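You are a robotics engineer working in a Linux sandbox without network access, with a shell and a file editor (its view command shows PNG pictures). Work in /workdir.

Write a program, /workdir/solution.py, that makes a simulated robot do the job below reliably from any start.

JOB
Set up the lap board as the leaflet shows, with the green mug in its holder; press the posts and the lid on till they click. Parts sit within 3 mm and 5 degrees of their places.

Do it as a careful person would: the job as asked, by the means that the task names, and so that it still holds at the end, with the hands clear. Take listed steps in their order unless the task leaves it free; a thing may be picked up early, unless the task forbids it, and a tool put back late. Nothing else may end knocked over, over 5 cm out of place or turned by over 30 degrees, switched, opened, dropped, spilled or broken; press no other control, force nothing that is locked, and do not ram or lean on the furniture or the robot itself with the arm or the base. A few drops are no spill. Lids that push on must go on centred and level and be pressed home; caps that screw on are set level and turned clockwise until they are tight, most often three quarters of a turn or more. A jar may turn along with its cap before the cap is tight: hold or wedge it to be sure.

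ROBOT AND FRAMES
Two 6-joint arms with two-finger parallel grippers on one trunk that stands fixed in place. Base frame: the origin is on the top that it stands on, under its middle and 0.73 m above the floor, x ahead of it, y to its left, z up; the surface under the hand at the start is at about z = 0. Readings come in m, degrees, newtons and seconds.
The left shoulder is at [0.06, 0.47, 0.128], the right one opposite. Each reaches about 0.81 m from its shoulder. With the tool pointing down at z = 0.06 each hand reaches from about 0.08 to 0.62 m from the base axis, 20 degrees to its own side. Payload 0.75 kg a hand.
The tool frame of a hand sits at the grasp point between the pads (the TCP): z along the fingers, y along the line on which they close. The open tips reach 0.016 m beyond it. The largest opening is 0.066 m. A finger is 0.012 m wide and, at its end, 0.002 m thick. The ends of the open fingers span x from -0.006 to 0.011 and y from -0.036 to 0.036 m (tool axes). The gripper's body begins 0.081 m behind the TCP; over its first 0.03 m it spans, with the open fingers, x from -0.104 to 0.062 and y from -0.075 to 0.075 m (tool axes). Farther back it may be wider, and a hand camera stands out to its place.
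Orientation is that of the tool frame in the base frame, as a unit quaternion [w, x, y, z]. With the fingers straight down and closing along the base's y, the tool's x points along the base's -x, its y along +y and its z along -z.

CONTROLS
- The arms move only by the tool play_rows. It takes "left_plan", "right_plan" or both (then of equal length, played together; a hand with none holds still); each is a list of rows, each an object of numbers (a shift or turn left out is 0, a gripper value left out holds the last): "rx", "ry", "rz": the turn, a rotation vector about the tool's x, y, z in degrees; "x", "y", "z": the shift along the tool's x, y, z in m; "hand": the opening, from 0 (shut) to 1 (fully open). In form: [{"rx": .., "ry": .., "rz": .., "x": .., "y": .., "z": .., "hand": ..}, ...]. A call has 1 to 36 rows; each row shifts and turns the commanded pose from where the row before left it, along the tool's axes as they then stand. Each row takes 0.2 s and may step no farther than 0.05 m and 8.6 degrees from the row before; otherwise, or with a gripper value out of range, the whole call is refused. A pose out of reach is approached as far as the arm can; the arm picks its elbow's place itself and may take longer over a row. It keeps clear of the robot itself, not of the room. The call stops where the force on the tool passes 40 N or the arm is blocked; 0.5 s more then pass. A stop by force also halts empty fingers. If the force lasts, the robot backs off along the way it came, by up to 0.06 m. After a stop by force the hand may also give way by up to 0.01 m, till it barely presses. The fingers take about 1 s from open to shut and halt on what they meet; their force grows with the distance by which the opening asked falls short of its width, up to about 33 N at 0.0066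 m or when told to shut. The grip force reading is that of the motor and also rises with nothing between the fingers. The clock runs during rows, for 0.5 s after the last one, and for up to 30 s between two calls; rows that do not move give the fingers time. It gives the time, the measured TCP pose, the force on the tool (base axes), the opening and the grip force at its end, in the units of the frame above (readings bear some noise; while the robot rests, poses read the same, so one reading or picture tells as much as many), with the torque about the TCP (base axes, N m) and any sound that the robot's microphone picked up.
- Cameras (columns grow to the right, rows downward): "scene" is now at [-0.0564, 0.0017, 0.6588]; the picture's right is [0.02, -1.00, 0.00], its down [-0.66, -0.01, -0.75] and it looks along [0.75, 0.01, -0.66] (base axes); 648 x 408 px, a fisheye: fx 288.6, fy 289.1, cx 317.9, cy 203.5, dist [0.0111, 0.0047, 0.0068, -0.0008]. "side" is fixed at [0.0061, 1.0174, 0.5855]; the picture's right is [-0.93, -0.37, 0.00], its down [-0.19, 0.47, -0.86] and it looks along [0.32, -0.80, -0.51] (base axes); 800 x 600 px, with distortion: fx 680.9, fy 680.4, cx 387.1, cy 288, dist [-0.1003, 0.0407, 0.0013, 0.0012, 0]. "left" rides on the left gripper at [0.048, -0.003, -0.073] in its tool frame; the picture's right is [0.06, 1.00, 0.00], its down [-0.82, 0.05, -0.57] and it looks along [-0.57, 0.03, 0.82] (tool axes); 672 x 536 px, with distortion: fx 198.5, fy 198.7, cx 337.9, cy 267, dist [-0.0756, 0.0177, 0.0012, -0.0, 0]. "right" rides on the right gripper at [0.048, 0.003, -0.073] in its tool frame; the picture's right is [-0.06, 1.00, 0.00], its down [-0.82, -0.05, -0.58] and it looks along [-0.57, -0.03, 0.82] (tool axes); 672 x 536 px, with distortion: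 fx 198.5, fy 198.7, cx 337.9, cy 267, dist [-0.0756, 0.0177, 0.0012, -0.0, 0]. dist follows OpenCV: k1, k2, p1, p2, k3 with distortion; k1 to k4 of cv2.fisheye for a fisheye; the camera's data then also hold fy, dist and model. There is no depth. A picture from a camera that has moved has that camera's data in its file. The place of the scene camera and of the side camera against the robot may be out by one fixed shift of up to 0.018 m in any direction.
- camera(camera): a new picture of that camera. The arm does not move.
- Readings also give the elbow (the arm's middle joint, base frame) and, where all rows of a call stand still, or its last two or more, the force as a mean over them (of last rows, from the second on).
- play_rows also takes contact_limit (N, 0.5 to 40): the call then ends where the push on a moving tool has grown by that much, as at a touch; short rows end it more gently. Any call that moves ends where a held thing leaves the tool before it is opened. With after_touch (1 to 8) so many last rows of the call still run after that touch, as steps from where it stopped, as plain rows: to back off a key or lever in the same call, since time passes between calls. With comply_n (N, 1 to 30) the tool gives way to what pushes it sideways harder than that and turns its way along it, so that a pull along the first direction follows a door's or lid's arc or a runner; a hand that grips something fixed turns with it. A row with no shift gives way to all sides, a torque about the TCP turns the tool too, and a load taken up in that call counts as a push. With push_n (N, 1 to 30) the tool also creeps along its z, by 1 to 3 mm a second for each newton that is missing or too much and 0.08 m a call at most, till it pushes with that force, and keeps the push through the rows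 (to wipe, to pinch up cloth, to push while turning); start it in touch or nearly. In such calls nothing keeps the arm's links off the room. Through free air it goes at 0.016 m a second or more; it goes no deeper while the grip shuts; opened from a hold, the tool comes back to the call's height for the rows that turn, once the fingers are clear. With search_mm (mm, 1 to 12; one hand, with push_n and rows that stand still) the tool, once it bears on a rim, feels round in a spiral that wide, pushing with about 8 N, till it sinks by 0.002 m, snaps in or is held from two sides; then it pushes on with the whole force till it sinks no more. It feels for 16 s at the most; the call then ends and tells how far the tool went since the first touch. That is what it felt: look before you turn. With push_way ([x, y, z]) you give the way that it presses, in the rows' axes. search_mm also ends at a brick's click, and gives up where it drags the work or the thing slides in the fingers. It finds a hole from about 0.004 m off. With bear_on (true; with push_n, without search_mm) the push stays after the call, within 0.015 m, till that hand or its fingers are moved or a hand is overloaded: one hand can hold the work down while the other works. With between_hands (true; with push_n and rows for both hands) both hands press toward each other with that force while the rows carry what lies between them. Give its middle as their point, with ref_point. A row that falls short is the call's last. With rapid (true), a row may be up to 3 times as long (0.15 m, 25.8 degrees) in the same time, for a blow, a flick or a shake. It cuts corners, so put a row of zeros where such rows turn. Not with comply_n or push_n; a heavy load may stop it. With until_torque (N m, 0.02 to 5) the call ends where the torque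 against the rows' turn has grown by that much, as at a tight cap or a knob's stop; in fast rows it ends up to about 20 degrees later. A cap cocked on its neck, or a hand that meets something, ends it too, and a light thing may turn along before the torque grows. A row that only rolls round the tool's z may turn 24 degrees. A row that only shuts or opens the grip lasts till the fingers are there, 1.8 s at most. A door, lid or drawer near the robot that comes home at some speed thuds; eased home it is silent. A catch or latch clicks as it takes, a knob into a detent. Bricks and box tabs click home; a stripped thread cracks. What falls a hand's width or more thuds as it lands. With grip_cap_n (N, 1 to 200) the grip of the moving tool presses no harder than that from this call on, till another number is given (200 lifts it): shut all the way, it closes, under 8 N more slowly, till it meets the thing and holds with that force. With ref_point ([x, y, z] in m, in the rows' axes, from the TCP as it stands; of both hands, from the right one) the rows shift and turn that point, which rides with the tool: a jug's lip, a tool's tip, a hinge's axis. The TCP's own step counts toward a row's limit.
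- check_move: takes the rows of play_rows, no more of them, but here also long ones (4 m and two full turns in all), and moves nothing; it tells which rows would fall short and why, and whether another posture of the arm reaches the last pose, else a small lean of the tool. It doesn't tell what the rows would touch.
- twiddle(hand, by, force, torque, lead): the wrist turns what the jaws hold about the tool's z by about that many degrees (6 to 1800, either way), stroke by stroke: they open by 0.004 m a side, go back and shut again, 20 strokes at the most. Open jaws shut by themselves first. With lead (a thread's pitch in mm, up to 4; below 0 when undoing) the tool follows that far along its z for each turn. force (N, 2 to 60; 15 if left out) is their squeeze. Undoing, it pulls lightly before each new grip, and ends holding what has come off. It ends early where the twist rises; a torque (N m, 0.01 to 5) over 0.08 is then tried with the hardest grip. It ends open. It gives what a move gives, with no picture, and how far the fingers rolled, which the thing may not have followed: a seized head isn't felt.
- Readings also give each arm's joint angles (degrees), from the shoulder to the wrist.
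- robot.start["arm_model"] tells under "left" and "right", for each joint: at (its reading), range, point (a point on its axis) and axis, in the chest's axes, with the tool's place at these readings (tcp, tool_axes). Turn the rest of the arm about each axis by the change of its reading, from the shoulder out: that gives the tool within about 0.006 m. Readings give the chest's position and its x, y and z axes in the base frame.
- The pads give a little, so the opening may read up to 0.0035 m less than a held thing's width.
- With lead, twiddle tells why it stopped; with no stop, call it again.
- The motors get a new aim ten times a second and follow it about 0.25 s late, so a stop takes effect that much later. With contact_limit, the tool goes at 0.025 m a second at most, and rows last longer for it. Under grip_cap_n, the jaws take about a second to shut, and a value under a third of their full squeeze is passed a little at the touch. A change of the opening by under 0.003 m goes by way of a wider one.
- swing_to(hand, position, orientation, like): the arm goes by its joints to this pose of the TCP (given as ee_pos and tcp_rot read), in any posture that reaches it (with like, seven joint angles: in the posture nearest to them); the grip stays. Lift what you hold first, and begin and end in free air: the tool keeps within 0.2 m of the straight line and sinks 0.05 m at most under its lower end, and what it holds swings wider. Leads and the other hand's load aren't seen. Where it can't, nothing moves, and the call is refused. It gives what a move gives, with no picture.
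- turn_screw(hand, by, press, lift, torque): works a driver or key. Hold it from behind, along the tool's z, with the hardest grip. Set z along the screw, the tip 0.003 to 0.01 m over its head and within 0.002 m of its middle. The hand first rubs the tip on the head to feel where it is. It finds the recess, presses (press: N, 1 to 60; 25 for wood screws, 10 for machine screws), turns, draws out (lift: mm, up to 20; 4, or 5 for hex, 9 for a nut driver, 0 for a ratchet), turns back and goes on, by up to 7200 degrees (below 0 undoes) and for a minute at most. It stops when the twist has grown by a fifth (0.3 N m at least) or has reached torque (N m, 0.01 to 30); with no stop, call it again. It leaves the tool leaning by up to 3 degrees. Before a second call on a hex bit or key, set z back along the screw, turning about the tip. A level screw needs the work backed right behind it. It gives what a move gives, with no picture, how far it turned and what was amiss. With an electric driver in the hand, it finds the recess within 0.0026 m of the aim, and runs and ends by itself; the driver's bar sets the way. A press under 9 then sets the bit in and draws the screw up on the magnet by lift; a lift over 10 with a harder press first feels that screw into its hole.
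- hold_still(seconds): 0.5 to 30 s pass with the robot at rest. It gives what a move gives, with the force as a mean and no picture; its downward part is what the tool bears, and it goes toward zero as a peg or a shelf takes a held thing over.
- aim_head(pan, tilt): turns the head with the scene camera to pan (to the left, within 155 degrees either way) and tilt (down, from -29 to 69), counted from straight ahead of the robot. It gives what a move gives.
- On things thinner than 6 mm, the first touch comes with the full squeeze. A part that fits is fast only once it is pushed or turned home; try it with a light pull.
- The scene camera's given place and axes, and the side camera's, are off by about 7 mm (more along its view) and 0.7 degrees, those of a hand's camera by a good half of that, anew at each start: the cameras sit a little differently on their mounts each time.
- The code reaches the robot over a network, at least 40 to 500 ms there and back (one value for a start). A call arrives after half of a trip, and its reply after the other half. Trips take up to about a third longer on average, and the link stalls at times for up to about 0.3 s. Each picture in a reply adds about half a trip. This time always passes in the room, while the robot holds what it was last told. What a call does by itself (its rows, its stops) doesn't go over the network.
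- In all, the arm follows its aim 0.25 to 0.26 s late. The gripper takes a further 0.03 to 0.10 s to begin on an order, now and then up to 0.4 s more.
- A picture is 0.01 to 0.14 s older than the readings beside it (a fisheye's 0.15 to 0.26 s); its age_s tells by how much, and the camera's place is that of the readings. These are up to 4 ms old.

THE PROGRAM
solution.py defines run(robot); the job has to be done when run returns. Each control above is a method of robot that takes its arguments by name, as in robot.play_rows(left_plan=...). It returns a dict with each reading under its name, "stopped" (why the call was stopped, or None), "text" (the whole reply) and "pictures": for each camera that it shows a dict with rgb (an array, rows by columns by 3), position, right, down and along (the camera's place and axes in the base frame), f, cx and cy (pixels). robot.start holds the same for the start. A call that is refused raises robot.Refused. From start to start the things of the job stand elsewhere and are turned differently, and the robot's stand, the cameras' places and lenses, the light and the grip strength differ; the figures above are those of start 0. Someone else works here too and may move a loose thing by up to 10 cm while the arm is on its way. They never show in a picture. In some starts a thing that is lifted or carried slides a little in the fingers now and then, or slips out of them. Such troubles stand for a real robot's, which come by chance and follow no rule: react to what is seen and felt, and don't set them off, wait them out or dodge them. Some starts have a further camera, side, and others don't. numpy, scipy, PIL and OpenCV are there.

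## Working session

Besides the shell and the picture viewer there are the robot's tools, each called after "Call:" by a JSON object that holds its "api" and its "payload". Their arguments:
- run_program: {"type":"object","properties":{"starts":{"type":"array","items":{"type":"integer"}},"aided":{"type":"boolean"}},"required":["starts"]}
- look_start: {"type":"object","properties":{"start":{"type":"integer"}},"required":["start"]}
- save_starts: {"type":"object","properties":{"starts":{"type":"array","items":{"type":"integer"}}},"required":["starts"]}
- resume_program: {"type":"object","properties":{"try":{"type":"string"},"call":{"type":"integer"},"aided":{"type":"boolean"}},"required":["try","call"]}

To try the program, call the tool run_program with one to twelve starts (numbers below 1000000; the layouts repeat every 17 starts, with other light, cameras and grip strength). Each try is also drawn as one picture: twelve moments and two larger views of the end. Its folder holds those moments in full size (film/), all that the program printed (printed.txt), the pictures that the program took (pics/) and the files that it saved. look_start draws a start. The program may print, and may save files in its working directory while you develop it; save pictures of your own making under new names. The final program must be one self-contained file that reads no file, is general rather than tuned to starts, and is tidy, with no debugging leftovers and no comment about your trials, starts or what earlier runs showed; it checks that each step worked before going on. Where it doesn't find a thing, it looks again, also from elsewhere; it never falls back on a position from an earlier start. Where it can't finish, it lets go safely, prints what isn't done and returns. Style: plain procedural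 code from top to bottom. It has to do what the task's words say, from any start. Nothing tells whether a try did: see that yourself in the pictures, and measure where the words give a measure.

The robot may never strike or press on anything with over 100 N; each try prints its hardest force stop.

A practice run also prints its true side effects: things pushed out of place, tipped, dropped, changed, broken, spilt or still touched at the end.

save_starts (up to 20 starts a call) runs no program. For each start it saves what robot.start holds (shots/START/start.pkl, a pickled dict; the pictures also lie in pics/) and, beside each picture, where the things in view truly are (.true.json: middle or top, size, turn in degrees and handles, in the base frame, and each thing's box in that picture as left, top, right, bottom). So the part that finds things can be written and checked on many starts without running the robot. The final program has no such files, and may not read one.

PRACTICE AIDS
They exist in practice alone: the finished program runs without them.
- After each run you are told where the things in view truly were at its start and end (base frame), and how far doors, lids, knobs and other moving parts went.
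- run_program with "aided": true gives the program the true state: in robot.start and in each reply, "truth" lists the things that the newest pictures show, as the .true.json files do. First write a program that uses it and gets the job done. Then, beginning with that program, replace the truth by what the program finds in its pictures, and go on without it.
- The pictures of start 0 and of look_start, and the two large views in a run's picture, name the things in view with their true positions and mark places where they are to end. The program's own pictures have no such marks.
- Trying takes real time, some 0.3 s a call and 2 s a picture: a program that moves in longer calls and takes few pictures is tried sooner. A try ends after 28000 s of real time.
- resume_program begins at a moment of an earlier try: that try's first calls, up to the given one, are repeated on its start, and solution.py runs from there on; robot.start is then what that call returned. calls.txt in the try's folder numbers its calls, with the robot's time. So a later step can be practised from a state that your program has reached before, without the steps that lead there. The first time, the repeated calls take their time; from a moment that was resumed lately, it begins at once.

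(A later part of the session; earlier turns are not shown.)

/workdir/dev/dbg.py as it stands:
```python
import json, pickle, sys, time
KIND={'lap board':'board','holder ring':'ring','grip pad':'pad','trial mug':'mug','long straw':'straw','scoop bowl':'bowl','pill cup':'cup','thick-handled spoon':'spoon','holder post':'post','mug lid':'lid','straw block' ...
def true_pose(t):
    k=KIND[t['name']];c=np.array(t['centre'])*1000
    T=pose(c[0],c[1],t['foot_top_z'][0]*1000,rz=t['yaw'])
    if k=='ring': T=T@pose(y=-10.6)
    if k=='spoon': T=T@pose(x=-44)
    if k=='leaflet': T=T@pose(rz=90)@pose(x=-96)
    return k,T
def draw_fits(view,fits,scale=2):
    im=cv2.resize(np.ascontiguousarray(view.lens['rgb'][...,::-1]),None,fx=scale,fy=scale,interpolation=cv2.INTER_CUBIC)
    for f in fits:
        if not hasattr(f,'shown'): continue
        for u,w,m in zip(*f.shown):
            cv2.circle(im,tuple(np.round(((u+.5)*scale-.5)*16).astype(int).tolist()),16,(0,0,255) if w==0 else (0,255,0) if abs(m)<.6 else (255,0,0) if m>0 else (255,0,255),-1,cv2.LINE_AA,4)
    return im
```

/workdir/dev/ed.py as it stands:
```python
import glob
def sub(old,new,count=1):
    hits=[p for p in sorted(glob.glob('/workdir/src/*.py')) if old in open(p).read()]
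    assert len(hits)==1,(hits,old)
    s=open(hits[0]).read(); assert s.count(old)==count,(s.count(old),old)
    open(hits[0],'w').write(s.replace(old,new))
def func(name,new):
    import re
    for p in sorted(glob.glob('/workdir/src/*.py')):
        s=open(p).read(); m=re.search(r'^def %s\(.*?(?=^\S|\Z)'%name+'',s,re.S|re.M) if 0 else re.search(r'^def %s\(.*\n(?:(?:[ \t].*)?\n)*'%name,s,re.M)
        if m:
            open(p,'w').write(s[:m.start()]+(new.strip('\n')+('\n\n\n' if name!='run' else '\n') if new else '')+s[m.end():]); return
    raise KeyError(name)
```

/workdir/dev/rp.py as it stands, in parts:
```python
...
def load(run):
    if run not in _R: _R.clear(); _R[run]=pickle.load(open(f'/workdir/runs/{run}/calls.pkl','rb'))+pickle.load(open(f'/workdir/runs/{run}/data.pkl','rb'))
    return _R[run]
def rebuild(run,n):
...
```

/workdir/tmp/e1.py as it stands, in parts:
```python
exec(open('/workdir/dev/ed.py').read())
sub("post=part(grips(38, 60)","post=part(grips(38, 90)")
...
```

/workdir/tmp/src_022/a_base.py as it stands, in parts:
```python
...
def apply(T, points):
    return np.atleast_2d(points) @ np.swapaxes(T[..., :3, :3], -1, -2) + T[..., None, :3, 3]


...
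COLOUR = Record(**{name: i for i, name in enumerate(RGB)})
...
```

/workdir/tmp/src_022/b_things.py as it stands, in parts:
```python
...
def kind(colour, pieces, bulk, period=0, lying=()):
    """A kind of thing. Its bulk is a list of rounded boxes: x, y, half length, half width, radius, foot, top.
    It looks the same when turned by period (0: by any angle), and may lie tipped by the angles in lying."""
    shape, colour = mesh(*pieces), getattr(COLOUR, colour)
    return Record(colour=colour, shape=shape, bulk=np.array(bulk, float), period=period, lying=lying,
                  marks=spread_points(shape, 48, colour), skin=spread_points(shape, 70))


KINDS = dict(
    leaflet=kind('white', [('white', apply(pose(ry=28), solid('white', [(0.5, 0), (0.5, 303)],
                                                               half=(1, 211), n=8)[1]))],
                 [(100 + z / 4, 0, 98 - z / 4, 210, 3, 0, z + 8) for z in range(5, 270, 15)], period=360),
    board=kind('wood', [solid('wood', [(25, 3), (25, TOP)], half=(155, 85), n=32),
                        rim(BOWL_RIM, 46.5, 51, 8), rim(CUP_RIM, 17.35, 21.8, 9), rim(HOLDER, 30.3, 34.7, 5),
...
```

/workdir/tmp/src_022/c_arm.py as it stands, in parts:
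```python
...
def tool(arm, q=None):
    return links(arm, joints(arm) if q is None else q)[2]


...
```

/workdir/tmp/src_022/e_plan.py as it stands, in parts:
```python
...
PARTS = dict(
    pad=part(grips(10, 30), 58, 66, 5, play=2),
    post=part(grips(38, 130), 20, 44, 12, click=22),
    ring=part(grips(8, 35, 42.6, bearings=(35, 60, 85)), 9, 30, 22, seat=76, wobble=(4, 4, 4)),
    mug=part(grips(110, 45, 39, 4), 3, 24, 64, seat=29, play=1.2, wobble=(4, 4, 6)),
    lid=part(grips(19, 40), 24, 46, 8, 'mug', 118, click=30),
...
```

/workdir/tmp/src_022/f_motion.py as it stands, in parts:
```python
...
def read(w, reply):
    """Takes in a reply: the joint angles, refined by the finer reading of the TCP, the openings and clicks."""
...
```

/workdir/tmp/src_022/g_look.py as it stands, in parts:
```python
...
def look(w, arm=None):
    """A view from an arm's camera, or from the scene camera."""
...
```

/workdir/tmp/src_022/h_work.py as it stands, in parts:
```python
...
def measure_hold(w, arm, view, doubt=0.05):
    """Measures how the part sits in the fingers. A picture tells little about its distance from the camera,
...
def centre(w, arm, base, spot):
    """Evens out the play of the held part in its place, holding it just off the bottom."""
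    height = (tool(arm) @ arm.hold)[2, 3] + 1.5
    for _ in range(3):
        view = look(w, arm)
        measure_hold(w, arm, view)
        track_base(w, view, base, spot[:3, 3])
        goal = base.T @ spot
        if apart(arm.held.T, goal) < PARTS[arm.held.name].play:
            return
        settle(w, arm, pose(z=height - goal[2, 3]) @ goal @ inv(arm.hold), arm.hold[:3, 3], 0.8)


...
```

```bash
cd /workdir && python dev/an.py 023; for r in 023_start205 023_start211; do echo == $r; awk '/PICK \w+ spoon/{f=1} f' runs/$r/log.txt | grep -v "    move" | cut -c1-170 | head -110; done
```

```text
023_start205 pad 0.9 mug 0.5 straw 1.3 bowl 1.3 cup 0.6 spoon 0.8 lid 0.5 posts(3) 0.5 F (9, '204', 'ring')
       pick spoon x2, plan spoon x2, seat spoon x2 [the spoon does not sit well]@435
023_start211 pad 0.4 mug 1.1 straw 1.1 bowl 1.4 cup 0.3 spoon 0.7 lid 1.1 posts(3) 0.4 F (19, '508', 'spoon')
       pick pad x2, plan pad x2, plan mug x2, pick bowl x2, plan bowl x2, pick spoon x2, plan spoon x2, seat spoon x3 [stopped in row 8 (right hand): the held thing left the tool;]@66 settle9@208 [stopped in row 8 (left hand): the held thing left the tool; ]@424 [the right hand does not get to its place]@509
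== 023_start205
[402 684] PICK right spoon
[402 684] APPROACH right spoon
[403 687]    fingers (38,) -> 37.8 0.1
[403 687]    plan right spoon cost 23.3 tilt 25 [64.  0. 12.]
[406 692] LOOK right v406
[406 692]   fit spoon share 0.98 n 84 moved [-2.9  1.3 -0.2 -0.   0.1 -0.3] ERR [-0.9 -2.7 -1.3] yaw -0.0 tilt 0.1/0 z [0.0, 0.025]
[406 692]   fit spoon share 0.90 n 139 moved [ 0.3  0.1 -0.6  0.   0.  -0. ] ERR [85.8 12.6 -1.6] yaw 180.0 tilt 0.0/0 z [0.0, 0.025]
[406 692]   fit spoon share 0.98 n 84 moved [-0.  -0.  -0.2 -0.   0.1  0. ] ERR [-0.9 -2.7 -1.3] yaw -0.0 tilt 0.1/0 z [0.0, 0.025]
[408 695]    settle 1 miss [ 0.8  0.7 -1. ] [ 0.1 -0.2  0. ] bias [ 0.12  0.19  0.06 -0.07  0.02  0.1 ]
[411 698] LOOK right v411
[411 698]   fit spoon share 0.92 n 69 moved [ 0.8  0.1  0.1 -0.   0.1 -0. ] ERR [-0.1 -2.6 -1. ] yaw -0.1 tilt 0.1/0 z [0.0, 0.025]
[413 701]    settle 2 miss [-0.5 -0.6  0.7] [-0.  -0.5 -0. ] bias [ 0.13  0.11  0.16 -0.13  0.04  0.24]
[414 702]    fingers (0,) -> 8.2 28.4
[414 702] IS_FAST right
[417 706] LOOK right v417
[417 706]   fit spoon share 0.79 n 26 moved [ 0.  -0.6 -0.  -0.   0.  -0. ] ERR [ 0.5 -3.4 -0.1] yaw -0.6 tilt 0.4/0 z [0.048, 0.073]
[417 706]   fit spoon share 0.84 n 26 moved [ 0.6 -0.6 -0.8  0.   0.2 -0. ] ERR [-0.3 -3.6  0.3] yaw -0.6 tilt 0.5/0 z [0.048, 0.073]
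[417 706] PLACE right board
[421 719] LOOK right v421
[421 719]   fit spoon share 0.77 n 25 moved [-0.  -0.1 -0.  -0.1  0.1  0. ] ERR [-0.7  0.4 -0.2] yaw -0.3 tilt 0.2/0 z [0.044, 0.07]
[421 719]   fit spoon share 0.85 n 25 moved [ 1.1  0.  -2.   0.1  0.6  0. ] ERR [-0.6 -1.5  1. ] yaw -0.4 tilt 0.7/0 z [0.044, 0.07]
[421 719]   fit board share 0.78 n 129 moved [ 1.3  0.  -1.2 -0.  -0.1 -0.1] ERR [-0.7 -2.1  0.1] yaw 0.3 tilt 0.1/0 z [0.0, 0.028]
[422 721]    settle 1 miss [ 0.5 -0.2  1.4] [-0.6 -0.5  0.3] bias [ 0.12  0.29 -0.03 -0.36  0.24  0.2 ]
[424 722] LOOK right v424
[424 722]   fit spoon share 0.83 n 25 moved [ 0.1 -0.1 -0.  -0.  -0.  -0.1] ERR [-0.5 -1.7  2.1] yaw -0.5 tilt 0.6/1 z [0.031, 0.057]
[424 722]   fit spoon share 0.86 n 25 moved [ 0.5 -0.1 -0.5 -0.   0.  -0.1] ERR [-0.4 -2.3  2.3] yaw -0.5 tilt 0.7/1 z [0.031, 0.057]
[424 722]   fit board share 0.76 n 107 moved [ 0.3  0.3  0.1 -0.  -0.  -0.2] ERR [-0.7 -2.1  1.2] yaw 0.1 tilt 0.0/0 z [0.0, 0.028]
[426 726]    settle 2 miss [ 0.2 -0.3 -0.4] [-0.3 -0.1 -0.2] bias [ 0.13  0.3  -0.   -0.33  0.13  0.21]
[426 726] SEAT right
[428 728]     press 3 2 miss [0.1 0.6 2.9] [ 0.4 -0.1 -0.1] F [-0.8 -1.2  1.8] open 8.2 clicked False
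[429 729]     press 0 1 miss [-0.3  0.1  0.3] [0.  0.1 0.1] F [ 0.8  0.5 -1. ] open 8.2 clicked False
[429 729] CENTRE right board
[431 731] LOOK right v431
[431 731]   fit spoon share 0.83 n 25 moved [ 0.1 -0.1 -0.  -0.1  0.   0. ] ERR [-0.1 -1.1  1.7] yaw 0.2 tilt 0.5/1 z [0.017, 0.045]
[431 731]   fit spoon share 0.84 n 25 moved [ 0.4 -0.1 -0.3 -0.   0.  -0. ] ERR [-0.  -1.5  1.8] yaw 0.2 tilt 0.5/1 z [0.017, 0.045]
[431 731]   fit board share 0.81 n 69 moved [-0.3 -0.4 -0.  -0.  -0.1  0.2] ERR [-0.7 -2.3  1.2] yaw 0.2 tilt 0.1/0 z [0.0, 0.028]
[431 731] RELEASE right
[432 733]    fingers (36,) -> 35.9 0.2
[433 735] INSPECT right spoon board
[435 737] LOOK right v435
[435 737]   fit board share 0.79 n 168 moved [ 0.2 -0.  -0.1  0.1 -0.1 -0. ] ERR [-0.6 -2.4  0.8] yaw 0.2 tilt 0.2/0 z [0.0, 0.028]
[435 737]   fit spoon share 0.94 n 51 moved [-3.   0.1  0.3 -0.   0.1 -0.2] ERR [-0.2 -0.1 -0.7] yaw 0.0 tilt 0.1/0 z [0.018, 0.043]
[435 737]    misfit spoon [3.  0.3 0.2]
[435 737] TROUBLE inspect the spoon does not sit well
[435 737] CLEAR_HAND left
[436 739] PARK left
[436 739] CLEAR_HAND right
[438 743] PARK right
[439 748] PARK left
[439 748] PARK right
[439 748] SURVEY
[441 750] LOOK scene v441
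[441 750]   fit leaflet share 1.00 n 186 moved [-0.2  0.1  1.7  0.   0.3 -0. ] 
[441 750]   fit board share 0.81 n 104 moved [ 0.9  0.5  0.7 -0.1  0.1  0.3] ERR [ 0.3 -1.9  1.7] yaw 0.5 tilt 0.1/0 z [0.0, 0.028]
[441 750]   fit block share 1.00 n 55 moved [-1.1  1.1 -0.3 -0.   0.  -0.3] ERR [-2.5 -5.1 -0.8] yaw 0.5 tilt 0.0/0 z [0.0, 0.045]
[441 750]   fit bowl share 1.00 n 56 moved [-0.7  0.9 -1.8  0.   0.   1.1] ERR [-0.3 -2.1 -2. ] yaw 0.0 tilt 0.1/0 z [0.018, 0.064]
[441 750]   fit mug share 0.69 n 13 moved [-0.5  0.4 -0.  -0.   0.  -0. ] ERR [-0.8 -3.4 -0.5] yaw 0.0 tilt 0.0/0 z [0.029, 0.154]
[441 750]   fit ring share 0.97 n 72 moved [-2.7 -0.9  1.5 -0.  -0.  -0.1] ERR [-3.3 -3.2  1.5] yaw 0.1 tilt 0.0/0 z [0.076, 0.092]
[441 750]   fit pad share 0.00 n 0 moved [-0.  0.  0.  0.  0. -0.] ERR [-0.4 -2.4 -0.5] yaw 0.0 tilt 0.0/0 z [0.018, 0.029]
[441 750]   fit cup share 1.00 n 21 moved [-1.4  0.5 -0.6  0.   0.  -0.1] ERR [-0.9 -3.1 -0.6] yaw 0.0 tilt 0.0/0 z [0.018, 0.056]
[441 750]   fit straw share 0.88 n 26 moved [-1.8 -0.1 -0.1 -0.1 -0.  -0.4] ERR [-2.8 -3.7 -0.1] yaw 0.0 tilt 0.1/0 z [0.033, 0.223]
[441 750]   fit lid share 1.00 n 41 moved [-1.3 -0.7  0.5 -0.  -0.   0.1] ERR [-1.5 -3.6  0. ] yaw 0.0 tilt 0.0/0 z [0.147, 0.178]
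[441 750]   fit spoon share 1.00 n 48 moved [-4.  -0.3  0.4 -0.  -0.   0.7] ERR [-3.5 -2.3  2.1] yaw 1.0 tilt 0.5/0 z [0.018, 0.043]
[441 750]   fit post share 0.00 n 0 moved [-0. -0.  0.  0.  0.  0.] ERR [-0.  -2.7 -0.5] yaw 0.0 tilt 0.0/0 z [0.018, 0.097]
[441 750]   fit post share 1.00 n 16 moved [-0.  -1.9 -0.1  0.  -0.   0.2] ERR [-0.7 -4.6 -0.6] yaw 0.0 tilt 0.0/0 z [0.018, 0.097]
[441 750]   fit post share 1.00 n 15 moved [-0.2 -0.7 -0.1 -0.   0.  -0.5] ERR [-0.8 -3.1 -0.6] yaw 0.0 tilt 0.0/0 z [0.018, 0.097]
[441 750] PICK right spoon
[441 750] APPROACH right spoon
[442 752]    fingers (38,) -> 38.1 0.0
[442 752]    plan right spoon cost 7.2 tilt 5 [39.  0. 17.]
[445 760] LOOK right v445
[445 760]   fit board share 0.93 n 180 moved [-0.3  0.3 -0.   0.1 -0.1  0.1] ERR [-0.9 -2.1  1. ] yaw 0.3 tilt 0.2/0 z [0.0, 0.028]
[445 760]   fit spoon share 0.91 n 79 moved [-0.1 -2.3  0.7  0.  -0.  -0. ] ERR [-0.2 -4.4  2.4] yaw 0.2 tilt 0.5/0 z [0.018, 0.043]
[445 760]   fit spoon share 0.88 n 108 moved [ 0.   0.6  0.9 -0.  -0.  -0.1] ERR [-8.1 83.6  2.6] yaw -179.9 tilt 0.5/0 z [0.018, 0.043]
[445 760]   fit spoon share 0.92 n 79 moved [-0.   0.1  0.6  0.  -0.  -0. ] ERR [-0.2 -4.2  2.3] yaw 0.2 tilt 0.5/0 z [0.018, 0.043]
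[446 762]    settle 0 miss [ 0.3 -0.2  1.4] [-0.   0.4 -0.1] bias [ 0.18  0.16 -0.2  -0.14  0.19  0.  ]
[449 765] LOOK right v449
[449 765]   fit spoon share 0.89 n 73 moved [ 0.2  2.7 -1.3 -0.3 -0.  -0. ] ERR [-0.  -1.6  0.4] yaw 0.2 tilt 0.2/0 z [0.018, 0.043]
[451 768]    settle 2 miss [0.1 0.  0.9] [0.5 0.3 0. ] bias [ 0.07  0.04 -0.09 -0.09  0.15  0.03]
[452 770]    fingers (0,) -> 25.2 27.6
[452 770] IS_FAST right
[455 774] LOOK right v455
[455 774]   fit spoon share 0.99 n 71 moved [ 1.2 -0.1  0.  -0.1  0.4 -0.3] ERR [-0.8 -1.   1.6] yaw -0.6 tilt 0.1/0 z [0.062, 0.088]
[455 774]   fit spoon share 0.99 n 73 moved [ 0.9 -0.1  1.3 -0.1  0.1 -0.3] ERR [-0.8 -0.8  0.9] yaw -0.6 tilt 0.5/0 z [0.062, 0.088]
[455 774] PLACE right board
[458 777] LOOK right v458
[458 777]   fit spoon share 0.99 n 71 moved [ 0.   0.   0.  -0.1  0.   0.1] ERR [-0.5 -0.3  1.7] yaw 0.3 tilt 0.2/0 z [0.044, 0.07]
[458 777]   fit spoon share 0.98 n 74 moved [-0.1 -0.   0.6 -0.3 -0.3 -0. ] ERR [-0.5 -0.1  1.1] yaw 0.3 tilt 0.6/0 z [0.044, 0.07]
[458 777]   fit board share 0.96 n 139 moved [-0.   0.2  0.6 -0.  -0.1 -0.1] ERR [-1.  -2.   1.8] yaw 0.2 tilt 0.1/0 z [0.0, 0.028]
[459 779]    settle 1 miss [1.7 0.7 1.6] [-0.2 -0.1 -0. ] bias [ 0.02  0.32 -0.31 -0.14  0.12  0.06]
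[461 780] LOOK right v461
[461 780]   fit spoon share 0.95 n 56 moved [-0.   0.   0.   0.1  0.  -0. ] ERR [-1.  -1.1  0.9] yaw 0.2 tilt 0.4/1 z [0.031, 0.059]
[461 780]   fit spoon share 0.97 n 57 moved [-0.2 -0.   0.8  0.  -0.4 -0. ] ERR [-0.9 -0.8  0.1] yaw 0.2 tilt 0.1/1 z [0.031, 0.059]
[461 780]   fit board share 0.87 n 145 moved [ 0.1 -0.1  0.2  0.  -0.  -0.1] ERR [-1.  -2.2  1.2] yaw 0.1 tilt 0.0/0 z [0.0, 0.028]
[468 790]    settle 7 miss [-0.6 -0.8 -2. ] [-0.3  0.2  0.1] bias [ 0.03  0.47 -0.16 -0.1   0.18 -0.02]
[468 790] SEAT right
[470 793]     press 3 2 miss [0.  0.4 1.9] [ 0.2 -0.  -0. ] F [-0.8 -0.9  1.3] open 25.2 clicked False
[471 794]     press 0 1 miss [ 0.1 -0.1  0.1] [-0. -0. -0.] F [-0.7 -2.3 -0.8] open 25.2 clicked False
[471 794] CENTRE right board
[473 796] LOOK right v473
[473 796]   fit spoon share 0.90 n 56 moved [-0.2 -0.  -0.   0.1  0.2 -0. ] ERR [-0.1 -0.3  1.2] yaw 0.1 tilt 0.1/0 z [0.018, 0.044]
[473 796]   fit spoon share 0.88 n 52 moved [ 0.1  0.  -0.5  0.1  0.3  0. ] ERR [-0.1 -0.7  1.6] yaw 0.1 tilt 0.2/0 z [0.018, 0.044]
[473 796]   fit board share 0.80 n 142 moved [ 0.2 -0.1  0.3  0.2 -0.   0.1] ERR [-0.7 -2.2  0.9] yaw 0.2 tilt 0.2/0 z [0.0, 0.028]
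[473 796] RELEASE right
[474 798]    fingers (36,) -> 36.3 0.0
[475 800] INSPECT right spoon board
[477 802] LOOK right v477
[477 802]   fit board share 0.95 n 179 moved [-0.3 -0.2 -0.5  0.1 -0.1  0. ] ERR [-1.  -2.3  0.5] yaw 0.2 tilt 0.1/0 z [0.0, 0.028]
[477 802]   fit spoon share 0.93 n 53 moved [-1.1 -0.4  0.2  0.1  0.2  0. ] ERR [-0.7  0.1 -0.9] yaw 0.2 tilt 0.2/0 z [0.018, 0.043]
[477 802]    misfit spoon [1.1 0.2 0.2]
== 023_start211
[463 664] PICK right spoon
[463 664] APPROACH right spoon
[464 666]    fingers (38,) -> 37.9 0.0
[464 666]    plan right spoon cost 10.3 tilt 0 [10.  0. 17.]
[467 674] LOOK right v467
[467 674]   fit block share 0.90 n 52 moved [-3.  -0.8 -0.  -0.  -0.  -0.3] ERR [-4.4 -1.7 -0.5] yaw -0.9 tilt 0.0/0 z [0.0, 0.045]
[467 674]   fit spoon share 0.99 n 103 moved [-0.8 -0.6 -0.3 -0.  -0.1  0. ] ERR [-3.8 -1.9 -1.3] yaw -0.9 tilt 0.1/0 z [0.0, 0.025]
[467 674]   fit spoon share 0.93 n 134 moved [ 0.2 -0.  -0.2  0.  -0.   0. ] ERR [-91.    5.6  -1.2] yaw 179.1 tilt 0.0/0 z [0.0, 0.025]
[467 674]   fit spoon share 0.99 n 103 moved [-0.   0.  -0.3 -0.  -0.1 -0. ] ERR [-3.8 -1.9 -1.3] yaw -0.9 tilt 0.1/0 z [0.0, 0.025]
[471 679]    settle 3 miss [-0.6 -0.2 -0.6] [-0.2 -0.  -0.2] bias [ 0.5  -0.09  0.85 -0.13 -0.27  0.34]
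[474 681] LOOK right v474
[474 681]   fit spoon share 0.96 n 104 moved [-0.1  0.   0.1  0.  -0.  -0.1] ERR [-3.9 -1.9 -0.9] yaw -1.0 tilt 0.0/0 z [0.0, 0.025]
[474 681]    settle 0 miss [-0.4  0.9 -0.9] [-0.   0.1 -0. ] bias [ 0.56 -0.02  0.82 -0.12 -0.29  0.42]
[475 683]    fingers (0,) -> 25.4 23.0
[475 683] IS_FAST right
[478 686] LOOK right v478
[478 686]   fit spoon share 0.94 n 87 moved [-0.1 -0.9 -0.1  0.1 -0.5  0. ] ERR [-4.3 -2.4 -1. ] yaw -0.7 tilt 0.4/0 z [0.051, 0.076]
[478 686]   fit spoon share 0.96 n 86 moved [ 0.1 -0.9 -0.6  0.2 -0.3  0.1] ERR [-4.1 -2.4 -0.4] yaw -0.7 tilt 0.4/0 z [0.051, 0.076]
[478 686] PLACE right board
[482 697] LOOK right v482
[482 697]   fit spoon share 0.95 n 84 moved [-0.5  0.  -0.  -0.1  0.5  0. ] ERR [-0.6 -0.  -1.2] yaw -0.7 tilt 0.3/0 z [0.047, 0.072]
[482 697]   fit spoon share 0.95 n 84 moved [ 0.   0.  -0.5  0.   0.4 -0. ] ERR [-0.5 -0.5 -1. ] yaw -0.7 tilt 0.2/0 z [0.047, 0.072]
[482 697]   fit board share 0.88 n 113 moved [ 0.7 -0.7 -1.5 -0.   0.   0.1] ERR [-1.1 -2.9 -0.5] yaw -0.6 tilt 0.0/0 z [0.0, 0.028]
[490 706]    settle 8 miss [-0.4 -1.1 -1.1] [-0.   0.1 -0.3] bias [ 0.48 -0.77  2.   -0.09 -1.32  0.43]
[492 707] LOOK right v492
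[492 707]   fit spoon share 0.89 n 68 moved [ 0.4  0.  -0.   0.  -0.4  0. ] ERR [-0.1 -0.5  0.2] yaw -1.0 tilt 0.4/0 z [0.03, 0.056]
[492 707]   fit spoon share 0.92 n 79 moved [ 0.8 -0.  -0.2  0.  -0.3  0. ] ERR [-0.1 -0.9  0.6] yaw -1.0 tilt 0.4/0 z [0.03, 0.056]
[492 707]   fit board share 0.74 n 138 moved [ 0.3  0.2  0.1  0.2 -0.1 -0.1] ERR [-0.9 -2.8  0.8] yaw -0.7 tilt 0.2/0 z [0.0, 0.028]
[495 711]    settle 3 miss [-0.3 -0.   0.2] [ 0.2  0.1 -0.1] bias [ 0.46 -0.77  1.9   0.03 -1.    0.52]
[495 711] SEAT right
[497 713]     press 3 2 miss [-0.1  0.1  0.9] [ 0.1  0.  -0. ] F [1.1 1.4 5.3] open 25.4 clicked False
[498 714]     press 0 1 miss [-0.2 -0.   0. ] [-0.  0.  0.] F [-0.6 -3.4  0. ] open 25.4 clicked False
[498 714] CENTRE right board
[500 715] LOOK right v500
[500 715]   fit spoon share 0.70 n 46 moved [ 0.1  0.3 -0.   0.1 -0.3  0.1] ERR [-1.2 -0.6 -0. ] yaw -0.8 tilt 0.2/0 z [0.018, 0.044]
[500 715]   fit spoon share 0.89 n 65 moved [ 2.6  0.3 -1.6  0.  -0.5 -0.2] ERR [-1.  -3.   1.6] yaw -0.6 tilt 0.4/0 z [0.018, 0.044]
[500 715]   fit spoon share 0.88 n 66 moved [ 2.7  0.3 -5.7  0.2 -0.5 -0.2] ERR [-1.  -3.1  1.6] yaw -0.5 tilt 0.5/0 z [0.018, 0.044]
[500 715]   fit spoon share 0.89 n 67 moved [ 1.9  0.3 -5.6  0.  11.5 -0.2] ERR [-1.  -3.1  1.6] yaw -0.5 tilt 0.5/0 z [0.018, 0.044]
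[500 715]   fit spoon share 0.90 n 65 moved [  3.5   0.3  -5.6   0.1 -12.5  -0.2] ERR [-1.  -3.1  1.6] yaw -0.6 tilt 0.4/0 z [0.018, 0.044]
[500 715]   fit spoon share 0.85 n 51 moved [ 0.7  0.3 -5.1  0.2 27.5 -0.1] ERR [-1.  -3.   1.5] yaw -0.6 tilt 0.5/0 z [0.018, 0.044]
[500 715]   fit spoon share 0.88 n 64 moved [  4.5   0.3  -5.3   0.1 -28.4  -0.2] ERR [-1.  -3.1  1.7] yaw -0.6 tilt 0.4/0 z [0.018, 0.044]
[500 715]   fit spoon share 0.88 n 67 moved [  2.7   0.4 -13.6   0.4  -0.5  -0.2] ERR [-0.9 -3.   1.5] yaw -0.5 tilt 0.6/0 z [0.018, 0.044]
[500 715]   fit spoon share 0.83 n 52 moved [  3.    0.5 -21.3   0.5  -0.9  -0.1] ERR [-1. -3.  1.] yaw -0.6 tilt 0.9/0 z [0.018, 0.044]
[500 715]   fit spoon share 0.87 n 62 moved [ 2.4  0.2 18.1  0.  -0.3 -0.2] ERR [-1.  -3.1  1.9] yaw -0.6 tilt 0.3/0 z [0.018, 0.044]
[500 715]   fit board share 0.81 n 156 moved [-0.4  0.   0.1  0.2 -0.1  0. ] ERR [-1.3 -2.7  0.8] yaw -0.7 tilt 0.2/0 z [0.0, 0.028]
[503 720]    settle 3 miss [ 0.6 -0.4  0. ] [ 0.6 -0.1  0.1] bias [ 0.42 -0.78  1.92 -0.06 -0.99  0.38]
[505 721] LOOK right v505
[505 721]   fit spoon share 0.67 n 35 moved [-0.1 -0.4  0.   0.  -0.   0.1] ERR [-0.5 -2.5  1. ] yaw -0.6 tilt 0.7/0 z [0.018, 0.043]
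[505 721]   fit spoon share 0.81 n 53 moved [ 2.6  0.4 -3.3 -0.1  1.5  0. ] ERR [-1.2 -5.2  5.2] yaw -0.6 tilt 0.9/0 z [0.018, 0.043]
[505 721]   fit spoon share 0.82 n 55 moved [ 2.5  0.4 -7.4  0.   1.6  0. ] ERR [-1.2 -5.2  5.4] yaw -0.6 tilt 1.0/0 z [0.018, 0.043]
[505 721]   fit spoon share 0.82 n 55 moved [ 1.7  0.4 -7.2  0.1 13.5  0. ] ERR [-1.2 -5.2  5.3] yaw -0.6 tilt 0.9/0 z [0.018, 0.043]
[505 721]   fit spoon share 0.82 n 55 moved [  3.4   0.4  -7.4  -0.  -10.3   0. ] ERR [-1.2 -5.2  5.5] yaw -0.6 tilt 1.1/0 z [0.018, 0.043]
[505 721]   fit spoon share 0.80 n 55 moved [ 0.8  0.4 -6.5 -0.  29.1  0.1] ERR [-1.3 -5.3  4.7] yaw -0.6 tilt 0.5/0 z [0.018, 0.043]
[505 721]   fit spoon share 0.84 n 53 moved [  4.4   0.3  -7.2  -0.3 -26.1   0.1] ERR [-1.2 -5.2  5.8] yaw -0.5 tilt 1.3/0 z [0.018, 0.043]
[505 721]   fit spoon share 0.82 n 55 moved [  2.3   0.4 -15.2  -0.1   1.5   0. ] ERR [-1.2 -5.2  5.1] yaw -0.6 tilt 0.8/0 z [0.018, 0.043]
[505 721]   fit spoon share 0.80 n 56 moved [  2.4   0.4 -22.9  -0.1   1.1   0.1] ERR [-1.3 -5.2  4.6] yaw -0.7 tilt 0.4/0 z [0.018, 0.043]
[505 721]   fit spoon share 0.83 n 54 moved [ 3.3  0.5 16.1 -0.5  2.2 -0.1] ERR [-1.1 -5.2  6.3] yaw -0.5 tilt 1.6/0 z [0.018, 0.043]
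[505 721]   fit board share 0.76 n 161 moved [ 0.3  0.  -0.1  0.2 -0.1 -0.1] ERR [-1.1 -2.8  0.6] yaw -0.7 tilt 0.3/0 z [0.0, 0.028]
[509 726] TROUBLE centre the right hand does not get to its place
[509 726] TROUBLE place the right hand does not get to its place
[509 726] CLEAR_HAND left
[510 728] PARK left
[510 728] CLEAR_HAND right
[511 730] IS_FAST right
[512 731] PLACE right
[515 737] LOOK right v515
[515 737]   fit spoon share 0.58 n 85 moved [-4.2 -1.5  0.  -0.3  6.3 -1. ] ERR [-0.7 -0.1 12. ] yaw 0.8 tilt 6.1/1 z [0.01, 0.037]
[515 737]   fit spoon share 0.97 n 86 moved [-4.9 -0.6  4.8  0.4 -0.8  0.1] ERR [-2.4  0.6  0.4] yaw -0.3 tilt 1.1/1 z [0.01, 0.037]
[515 737]   fit spoon share 0.98 n 88 moved [-4.8 -0.6  0.9  0.6 -0.9  0.1] ERR [-2.4  0.5  0.2] yaw -0.3 tilt 1.3/1 z [0.01, 0.037]
[515 737]   fit spoon share 0.98 n 88 moved [-5.6 -0.6  1.   0.6 11.1  0.2] ERR [-2.4  0.5  0.2] yaw -0.3 tilt 1.3/1 z [0.01, 0.037]
[515 737]   fit spoon share 0.98 n 86 moved [ -4.   -0.7   1.    1.1 -12.9   0. ] ERR [-2.3  0.6  0.2] yaw -0.3 tilt 1.6/1 z [0.01, 0.037]
[515 737]   fit spoon share 0.97 n 86 moved [-6.8 -0.7  1.4  0.9 27.1  0.4] ERR [-2.3  0.6  0.2] yaw -0.3 tilt 1.5/1 z [0.01, 0.037]
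[515 737]   fit spoon share 0.97 n 86 moved [ -3.   -0.7   1.4   1.  -28.9  -0.1] ERR [-2.3  0.6  0.2] yaw -0.3 tilt 1.5/1 z [0.01, 0.037]
[515 737]   fit spoon share 0.98 n 88 moved [-5.  -0.6 -7.1  0.6 -0.9  0.1] ERR [-2.4  0.5  0.1] yaw -0.3 tilt 1.3/1 z [0.01, 0.037]
[515 737]   fit spoon share 0.97 n 88 moved [ -5.   -0.5 -15.    0.6  -1.    0.1] ERR [-2.4  0.5  0.1] yaw -0.3 tilt 1.3/1 z [0.01, 0.037]
[515 737]   fit spoon share 0.98 n 88 moved [-4.7 -0.8 24.8  0.5 -0.8  0.1] ERR [-2.4  0.5  0.4] yaw -0.3 tilt 1.2/1 z [0.01, 0.037]
[520 743]    settle 5 miss [-1.1 -0.1 -1.2] [-0.5  0.1  0.2] bias [ 0.88 -0.56  0.84 -0.05 -0.53  0.35]
[522 744] LOOK right v522
[522 744]   fit spoon share 0.97 n 86 moved [-0.1 -0.   0.   0.3  0.1 -0.1] ERR [-2.2  0.9  1.3] yaw -0.8 tilt 0.7/1 z [0.003, 0.031]
[522 744]   fit spoon share 0.96 n 86 moved [-0.1 -0.   0.2  0.3 -0.1  0. ] ERR [-2.2  0.9  0.9] yaw -0.8 tilt 0.5/1 z [0.003, 0.031]
[523 746]    settle 1 miss [0.1 0.1 0.5] [-0.3 -0.3  0. ] bias [ 0.92 -0.55  0.79 -0.15 -0.46  0.44]
[523 746] SEAT right
[525 748]     press 3 2 miss [-0.5 -0.1  1.9] [-0.   0.2  0.1] F [-0.4 -2.6  8. ] open 25.4 clicked False
[526 749]     press 0 1 miss [0.1 0.  0.2] [-0.2  0.1 -0. ] F [-1.3 -3.3  0.6] open 25.4 clicked False
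[526 749] RELEASE right
[527 750]    fingers (36,) -> 36.2 0.0
[528 752] PARK right
[529 756] PARK left
[529 756] PARK right
[529 756] SURVEY
[531 757] LOOK scene v531
[531 757]   fit leaflet share 1.00 n 171 moved [ 0.2  0.   1.7  0.1  0.3 -0. ] 
[531 757]   fit board share 0.89 n 125 moved [ 0.8  0.8  0.9 -0.   0.1  0.9] ERR [-0.3 -2.   1.9] yaw 0.2 tilt 0.1/0 z [0.0, 0.028]
[531 757]   fit block share 1.00 n 63 moved [-0.9 -2.3 -0.2 -0.   0.  -1.1] ERR [-5.2 -3.9 -0.7] yaw -2.0 tilt 0.0/0 z [0.0, 0.045]
[531 757]   fit bowl share 0.96 n 49 moved [ 0.7  1.4 -1.6  0.  -0.  -0.4] ERR [ 1.9 -1.1 -1.8] yaw 0.0 tilt 0.0/0 z [0.018, 0.064]
[531 757]   fit mug share 0.67 n 18 moved [-0.7  0.3 -0.1 -0.   0.  -0.3] ERR [-3.  -2.8 -0.6] yaw 0.0 tilt 0.0/0 z [0.029, 0.154]
[531 757]   fit ring share 0.90 n 59 moved [-0.7 -0.6  0.7 -0.   0.   0.1] ERR [-18.5   4.8   0.7] yaw -0.6 tilt 0.0/0 z [0.076, 0.092]
[531 757]   fit pad share 0.00 n 0 moved [ 0. -0.  0.  0.  0. -0.] ERR [-1.8 -2.9 -0.5] yaw 0.0 tilt 0.0/0 z [0.018, 0.029]
[531 757]   fit cup share 0.80 n 15 moved [ 1.   1.6 -0.2 -0.   0.  -0.1] ERR [ 1.1 -2.1 -0.2] yaw 0.0 tilt 0.0/0 z [0.018, 0.056]
[531 757]   fit straw share 0.64 n 25 moved [ 0.5  0.3  0.2  0.3 -0.1 -0.3] ERR [-2.5 -3.6  0.2] yaw 0.0 tilt 0.3/0 z [0.033, 0.223]
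[531 757]   fit lid share 1.00 n 38 moved [ 0.2 -1.2  0.3 -0.  -0.   0.1] ERR [-2.  -4.4 -0.2] yaw 0.0 tilt 0.0/0 z [0.147, 0.178]
[531 757]   fit spoon share 1.00 n 83 moved [-2.9 -0.7 -0.1  0.  -0.   0.1] ERR [-4.6  0.1  1.1] yaw -0.9 tilt 0.3/0 z [0.0, 0.025]
[531 757]   fit post share 0.00 n 0 moved [0. 0. 0. 0. 0. 0.] ERR [-1.6 -3.5 -0.5] yaw 0.0 tilt 0.0/0 z [0.018, 0.097]
[531 757]   fit post share 0.93 n 16 moved [ 0.8 -0.4 -0.1  0.  -0.   0.3] ERR [-0.5 -2.9 -0.6] yaw 0.0 tilt 0.0/0 z [0.018, 0.097]
[531 757]   fit post share 0.98 n 15 moved [ 1.3 -1.4 -0.   0.   0.  -0.1] ERR [-1.6 -3.6 -0.5] yaw 0.0 tilt 0.0/0 z [0.018, 0.097]
[531 757] PICK right spoon
[531 757] APPROACH right spoon
[532 759]    fingers (38,) -> 38.4 0.2
[532 759]    plan right spoon cost 5.2 tilt 10 [39.  0. 17.]
[535 764] LOOK right v535
```

```bash
cd /workdir && python - <<'E'
exec(open('dev/rp.py').read())
ims=[]
for n in (492,500,505):
    w,arm,view,v=rebuild('023_start211',n)
    im=np.ascontiguousarray(view.lens['rgb'][120:360,260:420,::-1])
    ims.append(cv2.resize(im,None,fx=4,fy=4,interpolation=cv2.INTER_CUBIC))
cv2.imwrite('tmp/a.png',np.hstack(ims))
E
ls tmp/*.py; head -40 tmp/m3.py
```

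```text
tmp/b1.py
tmp/b2.py
tmp/b3.py
tmp/c1.py
tmp/c2.py
tmp/c3.py
tmp/e.py
tmp/e1.py
tmp/e2.py
tmp/e3.py
tmp/e4.py
tmp/e5.py
tmp/final_015.py
tmp/final_022.py
tmp/fr.py
tmp/fr2.py
tmp/fr3.py
tmp/i1.py
tmp/k1.py
tmp/k2.py
tmp/k3.py
tmp/k4.py
tmp/m1.py
tmp/m2.py
tmp/m3.py
tmp/probe_tail.py
tmp/sol.py
tmp/t1.py
tmp/t10.py
tmp/t11.py
tmp/t12.py
tmp/t13.py
tmp/t14.py
tmp/t15.py
tmp/t16.py
tmp/t2.py
tmp/t20.py
tmp/t21.py
tmp/t22.py
tmp/t3.py
tmp/t30.py
tmp/t31.py
tmp/t32.py
tmp/t33.py
tmp/t34.py
tmp/t35.py
tmp/t36.py
tmp/t37.py
tmp/t38.py
tmp/t39.py
tmp/t4.py
tmp/t40.py
tmp/t41.py
tmp/t42.py
tmp/t43.py
tmp/t44.py
tmp/t45.py
tmp/t46.py
tmp/t47.py
tmp/t5.py
tmp/t50.py
tmp/t51.py
tmp/t52.py
tmp/t53.py
tmp/t54.py
tmp/t55.py
tmp/t6.py
tmp/t7.py
tmp/t8.py
tmp/t9.py
tmp/wb1.py
tmp/wb2.py
tmp/wb3.py
tmp/wb4.py
tmp/wb5.py
tmp/z1.py
tmp/z2.py
exec(open('/workdir/dev/rp.py').read())
D=pickle.load(open('tmp/moves.pkl','rb')); z=Record(bias=np.zeros(6))
for d in D:
    if d['run']=='008_start0' and (66<=d['n']<=97 or 495<=d['n']<=526):
        mv=d['q1']-d['q0']; want=d['way'][-1]-d['q0']; e=d['q1']-d['cmd']-sag(z,d['q1'])
        print(d['n'],len(d['way']),'FC'[not d['free']],' | '.join('%5.2f %5.2f %5.2f'%(want[j],mv[j],e[j]) for j in (0,1,2,4)))
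```

View /workdir/tmp/a.png

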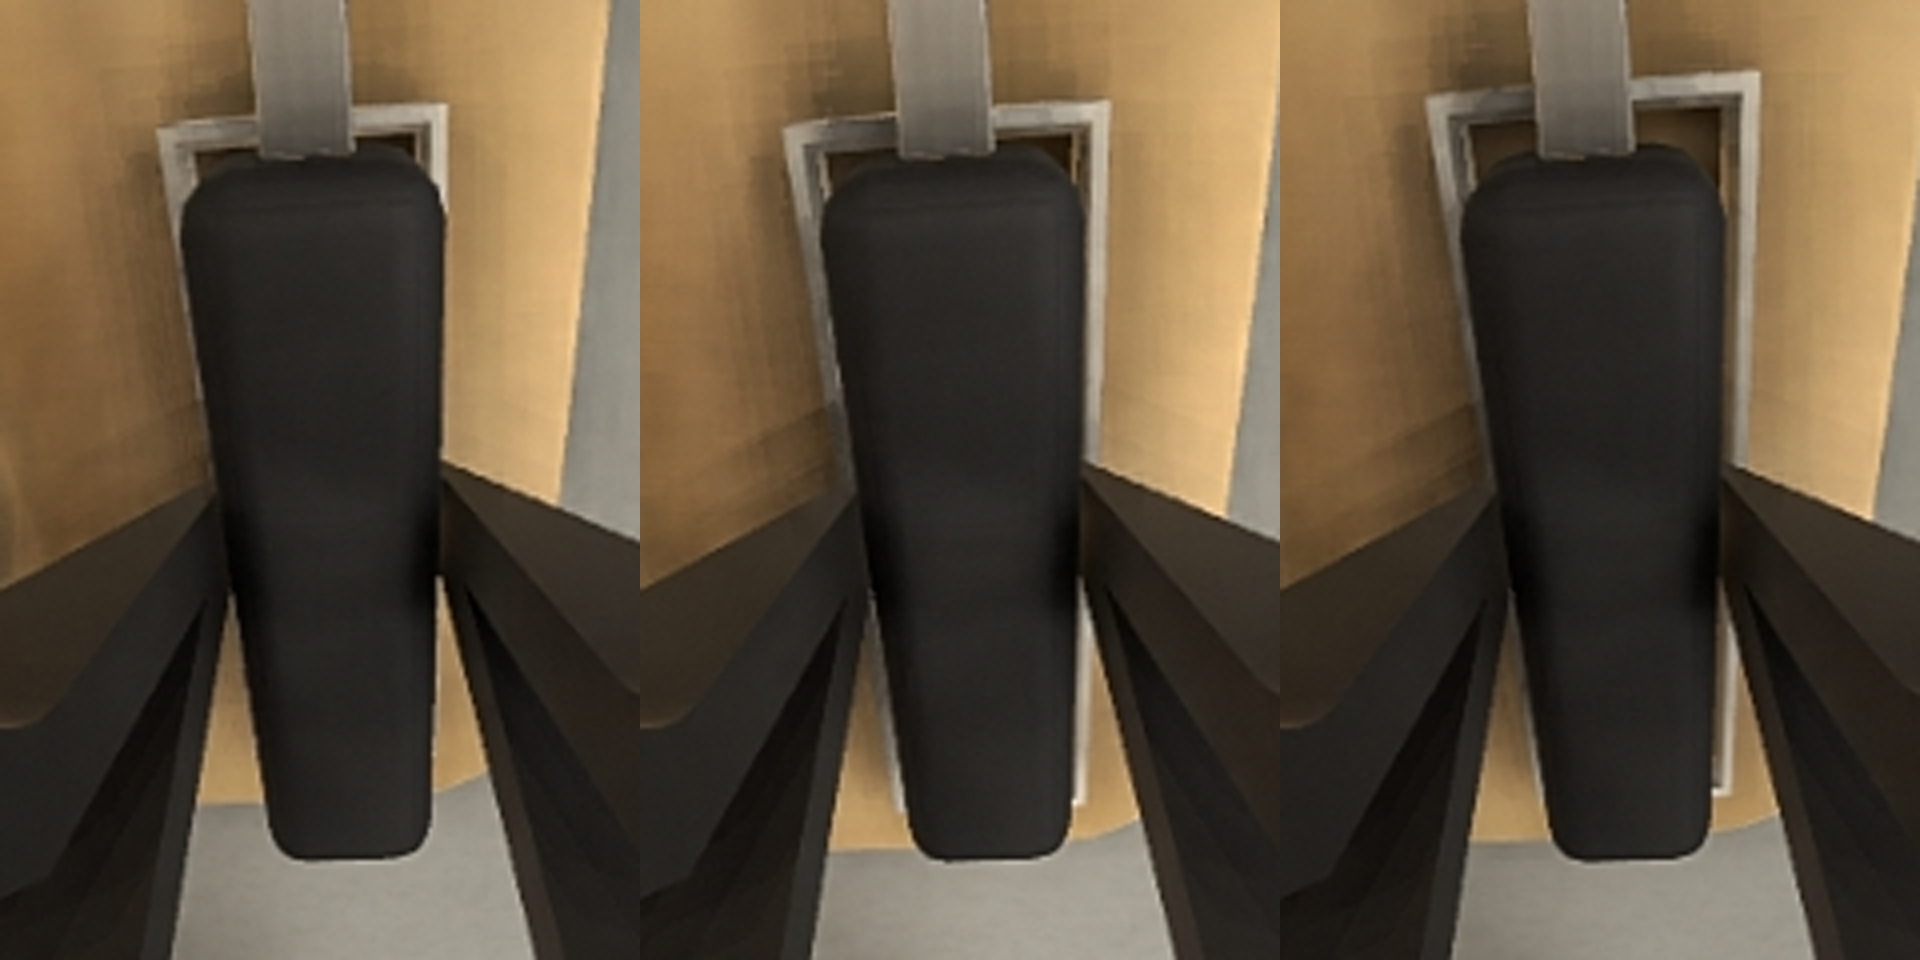

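```bash
cd /workdir && export OMP_NUM_THREADS=1 OPENBLAS_NUM_THREADS=1 && ls runs/*/data.pkl | cut -d/ -f2 | cut -d_ -f1 | uniq -c | tr '\n' ' '; cat > tmp/j1.py <<'E'
exec(open('/workdir/dev/rp.py').read())
K={'lap board':'board','holder ring':'ring','grip pad':'pad','trial mug':'mug','long straw':'straw','scoop bowl':'bowl','pill cup':'cup','thick-handled spoon':'spoon','holder post':'post','mug lid':'lid'}
import collections
tot=collections.Counter(); rows=[]
for f in sorted(glob.glob('runs/*/data.pkl')):
    run=f.split('/')[1]
    if run[:3]<'017': continue
    moves,views=pickle.load(open(f,'rb'))
    for v,nx in zip(views,views[1:]):
        if not v['arm']: continue
        a=next(a for a in v['arms'] if a['name']==v['arm']); b=next(a for a in nx['arms'] if a['name']==v['arm'])
        if not a['held'] or not v.get('fits') or v['fits'][0][0]!=a['held']: continue
        name=a['held']; arm=Record(**a); T=tool(arm); m=KINDS[name].shape.corners; m=(m.min(0)+m.max(0))/2+[2.5*(name=='spoon'),0,0]
        old,new=apply(T@a['hold'],m)[0],apply(T@b['hold'],m)[0]
        bf=[f for f in v['fits'] if f[0]=='board']
        ts=[np.array(t['centre'])*1000 for t in v['truth'] if K.get(t['name'])==name]; tb=[np.array(t['centre'])*1000 for t in v['truth'] if K.get(t['name'])=='board']
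        if not bf or not ts or not tb or name=='ring': continue
        t=min(ts,key=lambda t:norm(t-old)); eb=apply(bf[0][5],[0,0,14.5])[0]-tb[0]
        z=(T@a['hold'])[2,3]; seat={'lid':147,'straw':33}.get(name,PARTS[name].seat); stage='centre' if z-seat<4 else 'over'
        tot[name,stage]+=1
        if norm((new-old)[:2])>1.3: rows.append((name,stage,run,v['n'],norm((new-old)[:2]),norm((old-t-eb)[:2]),norm((new-t-eb)[:2]),[round(float(f[6]),2) for f in v['fits'][:2]]))
print(tot)
for r in sorted(rows): print('%s %s %s %d jump %.1f err %.1f -> %.1f'%r[:7],r[7],'WORSE' if r[6]>r[5]+.7 else '')
E
python tmp/j1.py
```

```text
      3 007       6 008       8 010      10 011       4 012       5 013       5 014       3 016      12 017      12 018      12 019      12 020      12 021       2 023 Counter({('post', 'over'): 373, ('mug', 'over'): 155, ('pad', 'over'): 132, ('spoon', 'over'): 128, ('cup', 'over'): 123, ('straw', 'over'): 116, ('bowl', 'over'): 114, ('lid', 'over'): 112, ('bowl', 'centre'): 84, ('mug', 'centre'): 75, ('spoon', 'centre'): 73, ('pad', 'centre'): 64, ('cup', 'centre'): 63})
bowl over 018_start126 446 jump 6.2 err 1.6 -> 6.2 [0.6, 0.61] WORSE
bowl over 023_start211 447 jump 1.4 err 0.1 -> 1.5 [0.65, 0.72] WORSE
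cup centre 018_start131 410 jump 1.9 err 1.3 -> 1.2 [0.61, 0.73] 
cup over 017_start121 376 jump 2.1 err 0.9 -> 1.2 [0.74, 0.74] 
mug centre 017_start114 303 jump 1.4 err 0.5 -> 1.1 [0.95, 0.88] 
mug over 018_start123 408 jump 2.9 err 2.9 -> 0.2 [0.74, 0.73] 
mug over 018_start123 429 jump 2.4 err 2.4 -> 0.5 [0.76, 0.79] 
mug over 018_start126 274 jump 3.3 err 4.2 -> 0.9 [0.75, 0.74] 
mug over 018_start126 294 jump 1.6 err 1.1 -> 0.5 [0.85, 0.87] 
mug over 018_start133 279 jump 1.5 err 1.1 -> 0.5 [0.67, 0.74] 
mug over 020_start148 266 jump 3.8 err 4.0 -> 0.3 [0.88, 0.89] 
pad over 017_start117 66 jump 1.5 err 2.0 -> 0.9 [0.96, 0.97] 
post over 017_start117 175 jump 1.3 err 0.3 -> 1.1 [0.91, 1.0] WORSE
post over 018_start123 156 jump 1.6 err 11.4 -> 12.2 [0.88, 0.99] WORSE
post over 018_start123 159 jump 2.2 err 8.7 -> 8.6 [0.99, 0.99] 
spoon centre 018_start127 494 jump 1.6 err 2.8 -> 1.2 [0.83, 0.93] 
spoon centre 023_start211 500 jump 2.6 err 0.5 -> 2.9 [0.7, 0.89] WORSE
spoon centre 023_start211 505 jump 2.7 err 2.3 -> 4.9 [0.67, 0.81] WORSE
spoon over 017_start121 494 jump 1.6 err 4.8 -> 3.1 [0.91, 0.94] 
spoon over 019_start137 428 jump 1.7 err 1.0 -> 2.6 [0.74, 0.82] WORSE
spoon over 023_start205 421 jump 1.9 err 0.1 -> 1.8 [0.77, 0.85] WORSE
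straw over 018_start123 497 jump 2.6 err 2.5 -> 0.5 [0.94, 0.95] 
straw over 018_start123 512 jump 1.8 err 0.9 -> 0.9 [0.92, 0.95] 
straw over 018_start124 347 jump 2.0 err 0.9 -> 2.1 [0.87, 0.88] WORSE
straw over 018_start131 345 jump 1.3 err 1.4 -> 2.2 [0.89, 0.88] WORSE
straw over 018_start131 352 jump 1.5 err 2.6 -> 1.4 [0.94, 0.94] 
straw over 019_start141 358 jump 1.6 err 0.8 -> 2.3 [0.92, 0.93] WORSE
straw over 021_start161 331 jump 1.8 err 0.4 -> 1.6 [0.91, 0.88] WORSE
straw over 021_start161 343 jump 2.0 err 1.9 -> 0.7 [0.94, 0.88] 
```

```bash
cd /workdir && export OMP_NUM_THREADS=1 OPENBLAS_NUM_THREADS=1 && python - <<'E'
exec(open('dev/ed.py').read())
sub('''    """Evens out the play of the held part in its place, holding it just off the bottom."""
    height = (tool(arm) @ arm.hold)[2, 3] + 1.5
    for _ in range(3):
        view = look(w, arm)
        measure_hold(w, arm, view)
''','''    """Evens out the play of the held part in its place, holding it just off the bottom.
    A black part is not measured anew there, because the shadow around it would pass for more of it."""
    height = (tool(arm) @ arm.hold)[2, 3] + 1.5
    for _ in range(3):
        view = look(w, arm)
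        arm.held.T = tool(arm) @ arm.hold
        if arm.held.kind.colour != COLOUR.black:
            measure_hold(w, arm, view)
''')
import cv2,numpy as np
ims=[cv2.imread(f'runs/021_start{n}/film.png')[600:1000,0:640] for n in (154,155,165,156)]
cv2.imwrite('tmp/a.png',np.vstack([np.hstack(ims[:2]),np.hstack(ims[2:])]))
E
grep -h "INJECTED\|left the tool" runs/0*/log.txt | grep -c INJECTED; for f in runs/0*/log.txt; do awk -v f=$f '/\] PICK/{p=$5} /INJECTED/{inj=1} /TEXT.*left the tool/{if(!inj) print f,p,$1; inj=0}' $f; done
```

```text
61
runs/008_start2/log.txt post [153
runs/016_start109/log.txt pad [75
runs/017_start121/log.txt ring [199
runs/018_start123/log.txt post [162
runs/018_start125/log.txt post [172
runs/018_start126/log.txt mug [249
runs/018_start127/log.txt lid [301
runs/018_start131/log.txt post [100
runs/018_start133/log.txt pad [66
runs/019_start123/log.txt ring [202
runs/019_start143/log.txt ring [195
runs/020_start123/log.txt post [141
runs/020_start145/log.txt lid [279
runs/020_start145/log.txt lid [301
runs/020_start147/log.txt bowl [388
runs/020_start148/log.txt bowl [438
runs/021_start157/log.txt post [93
runs/023_start211/log.txt pad [66
runs/023_start211/log.txt bowl [424
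```

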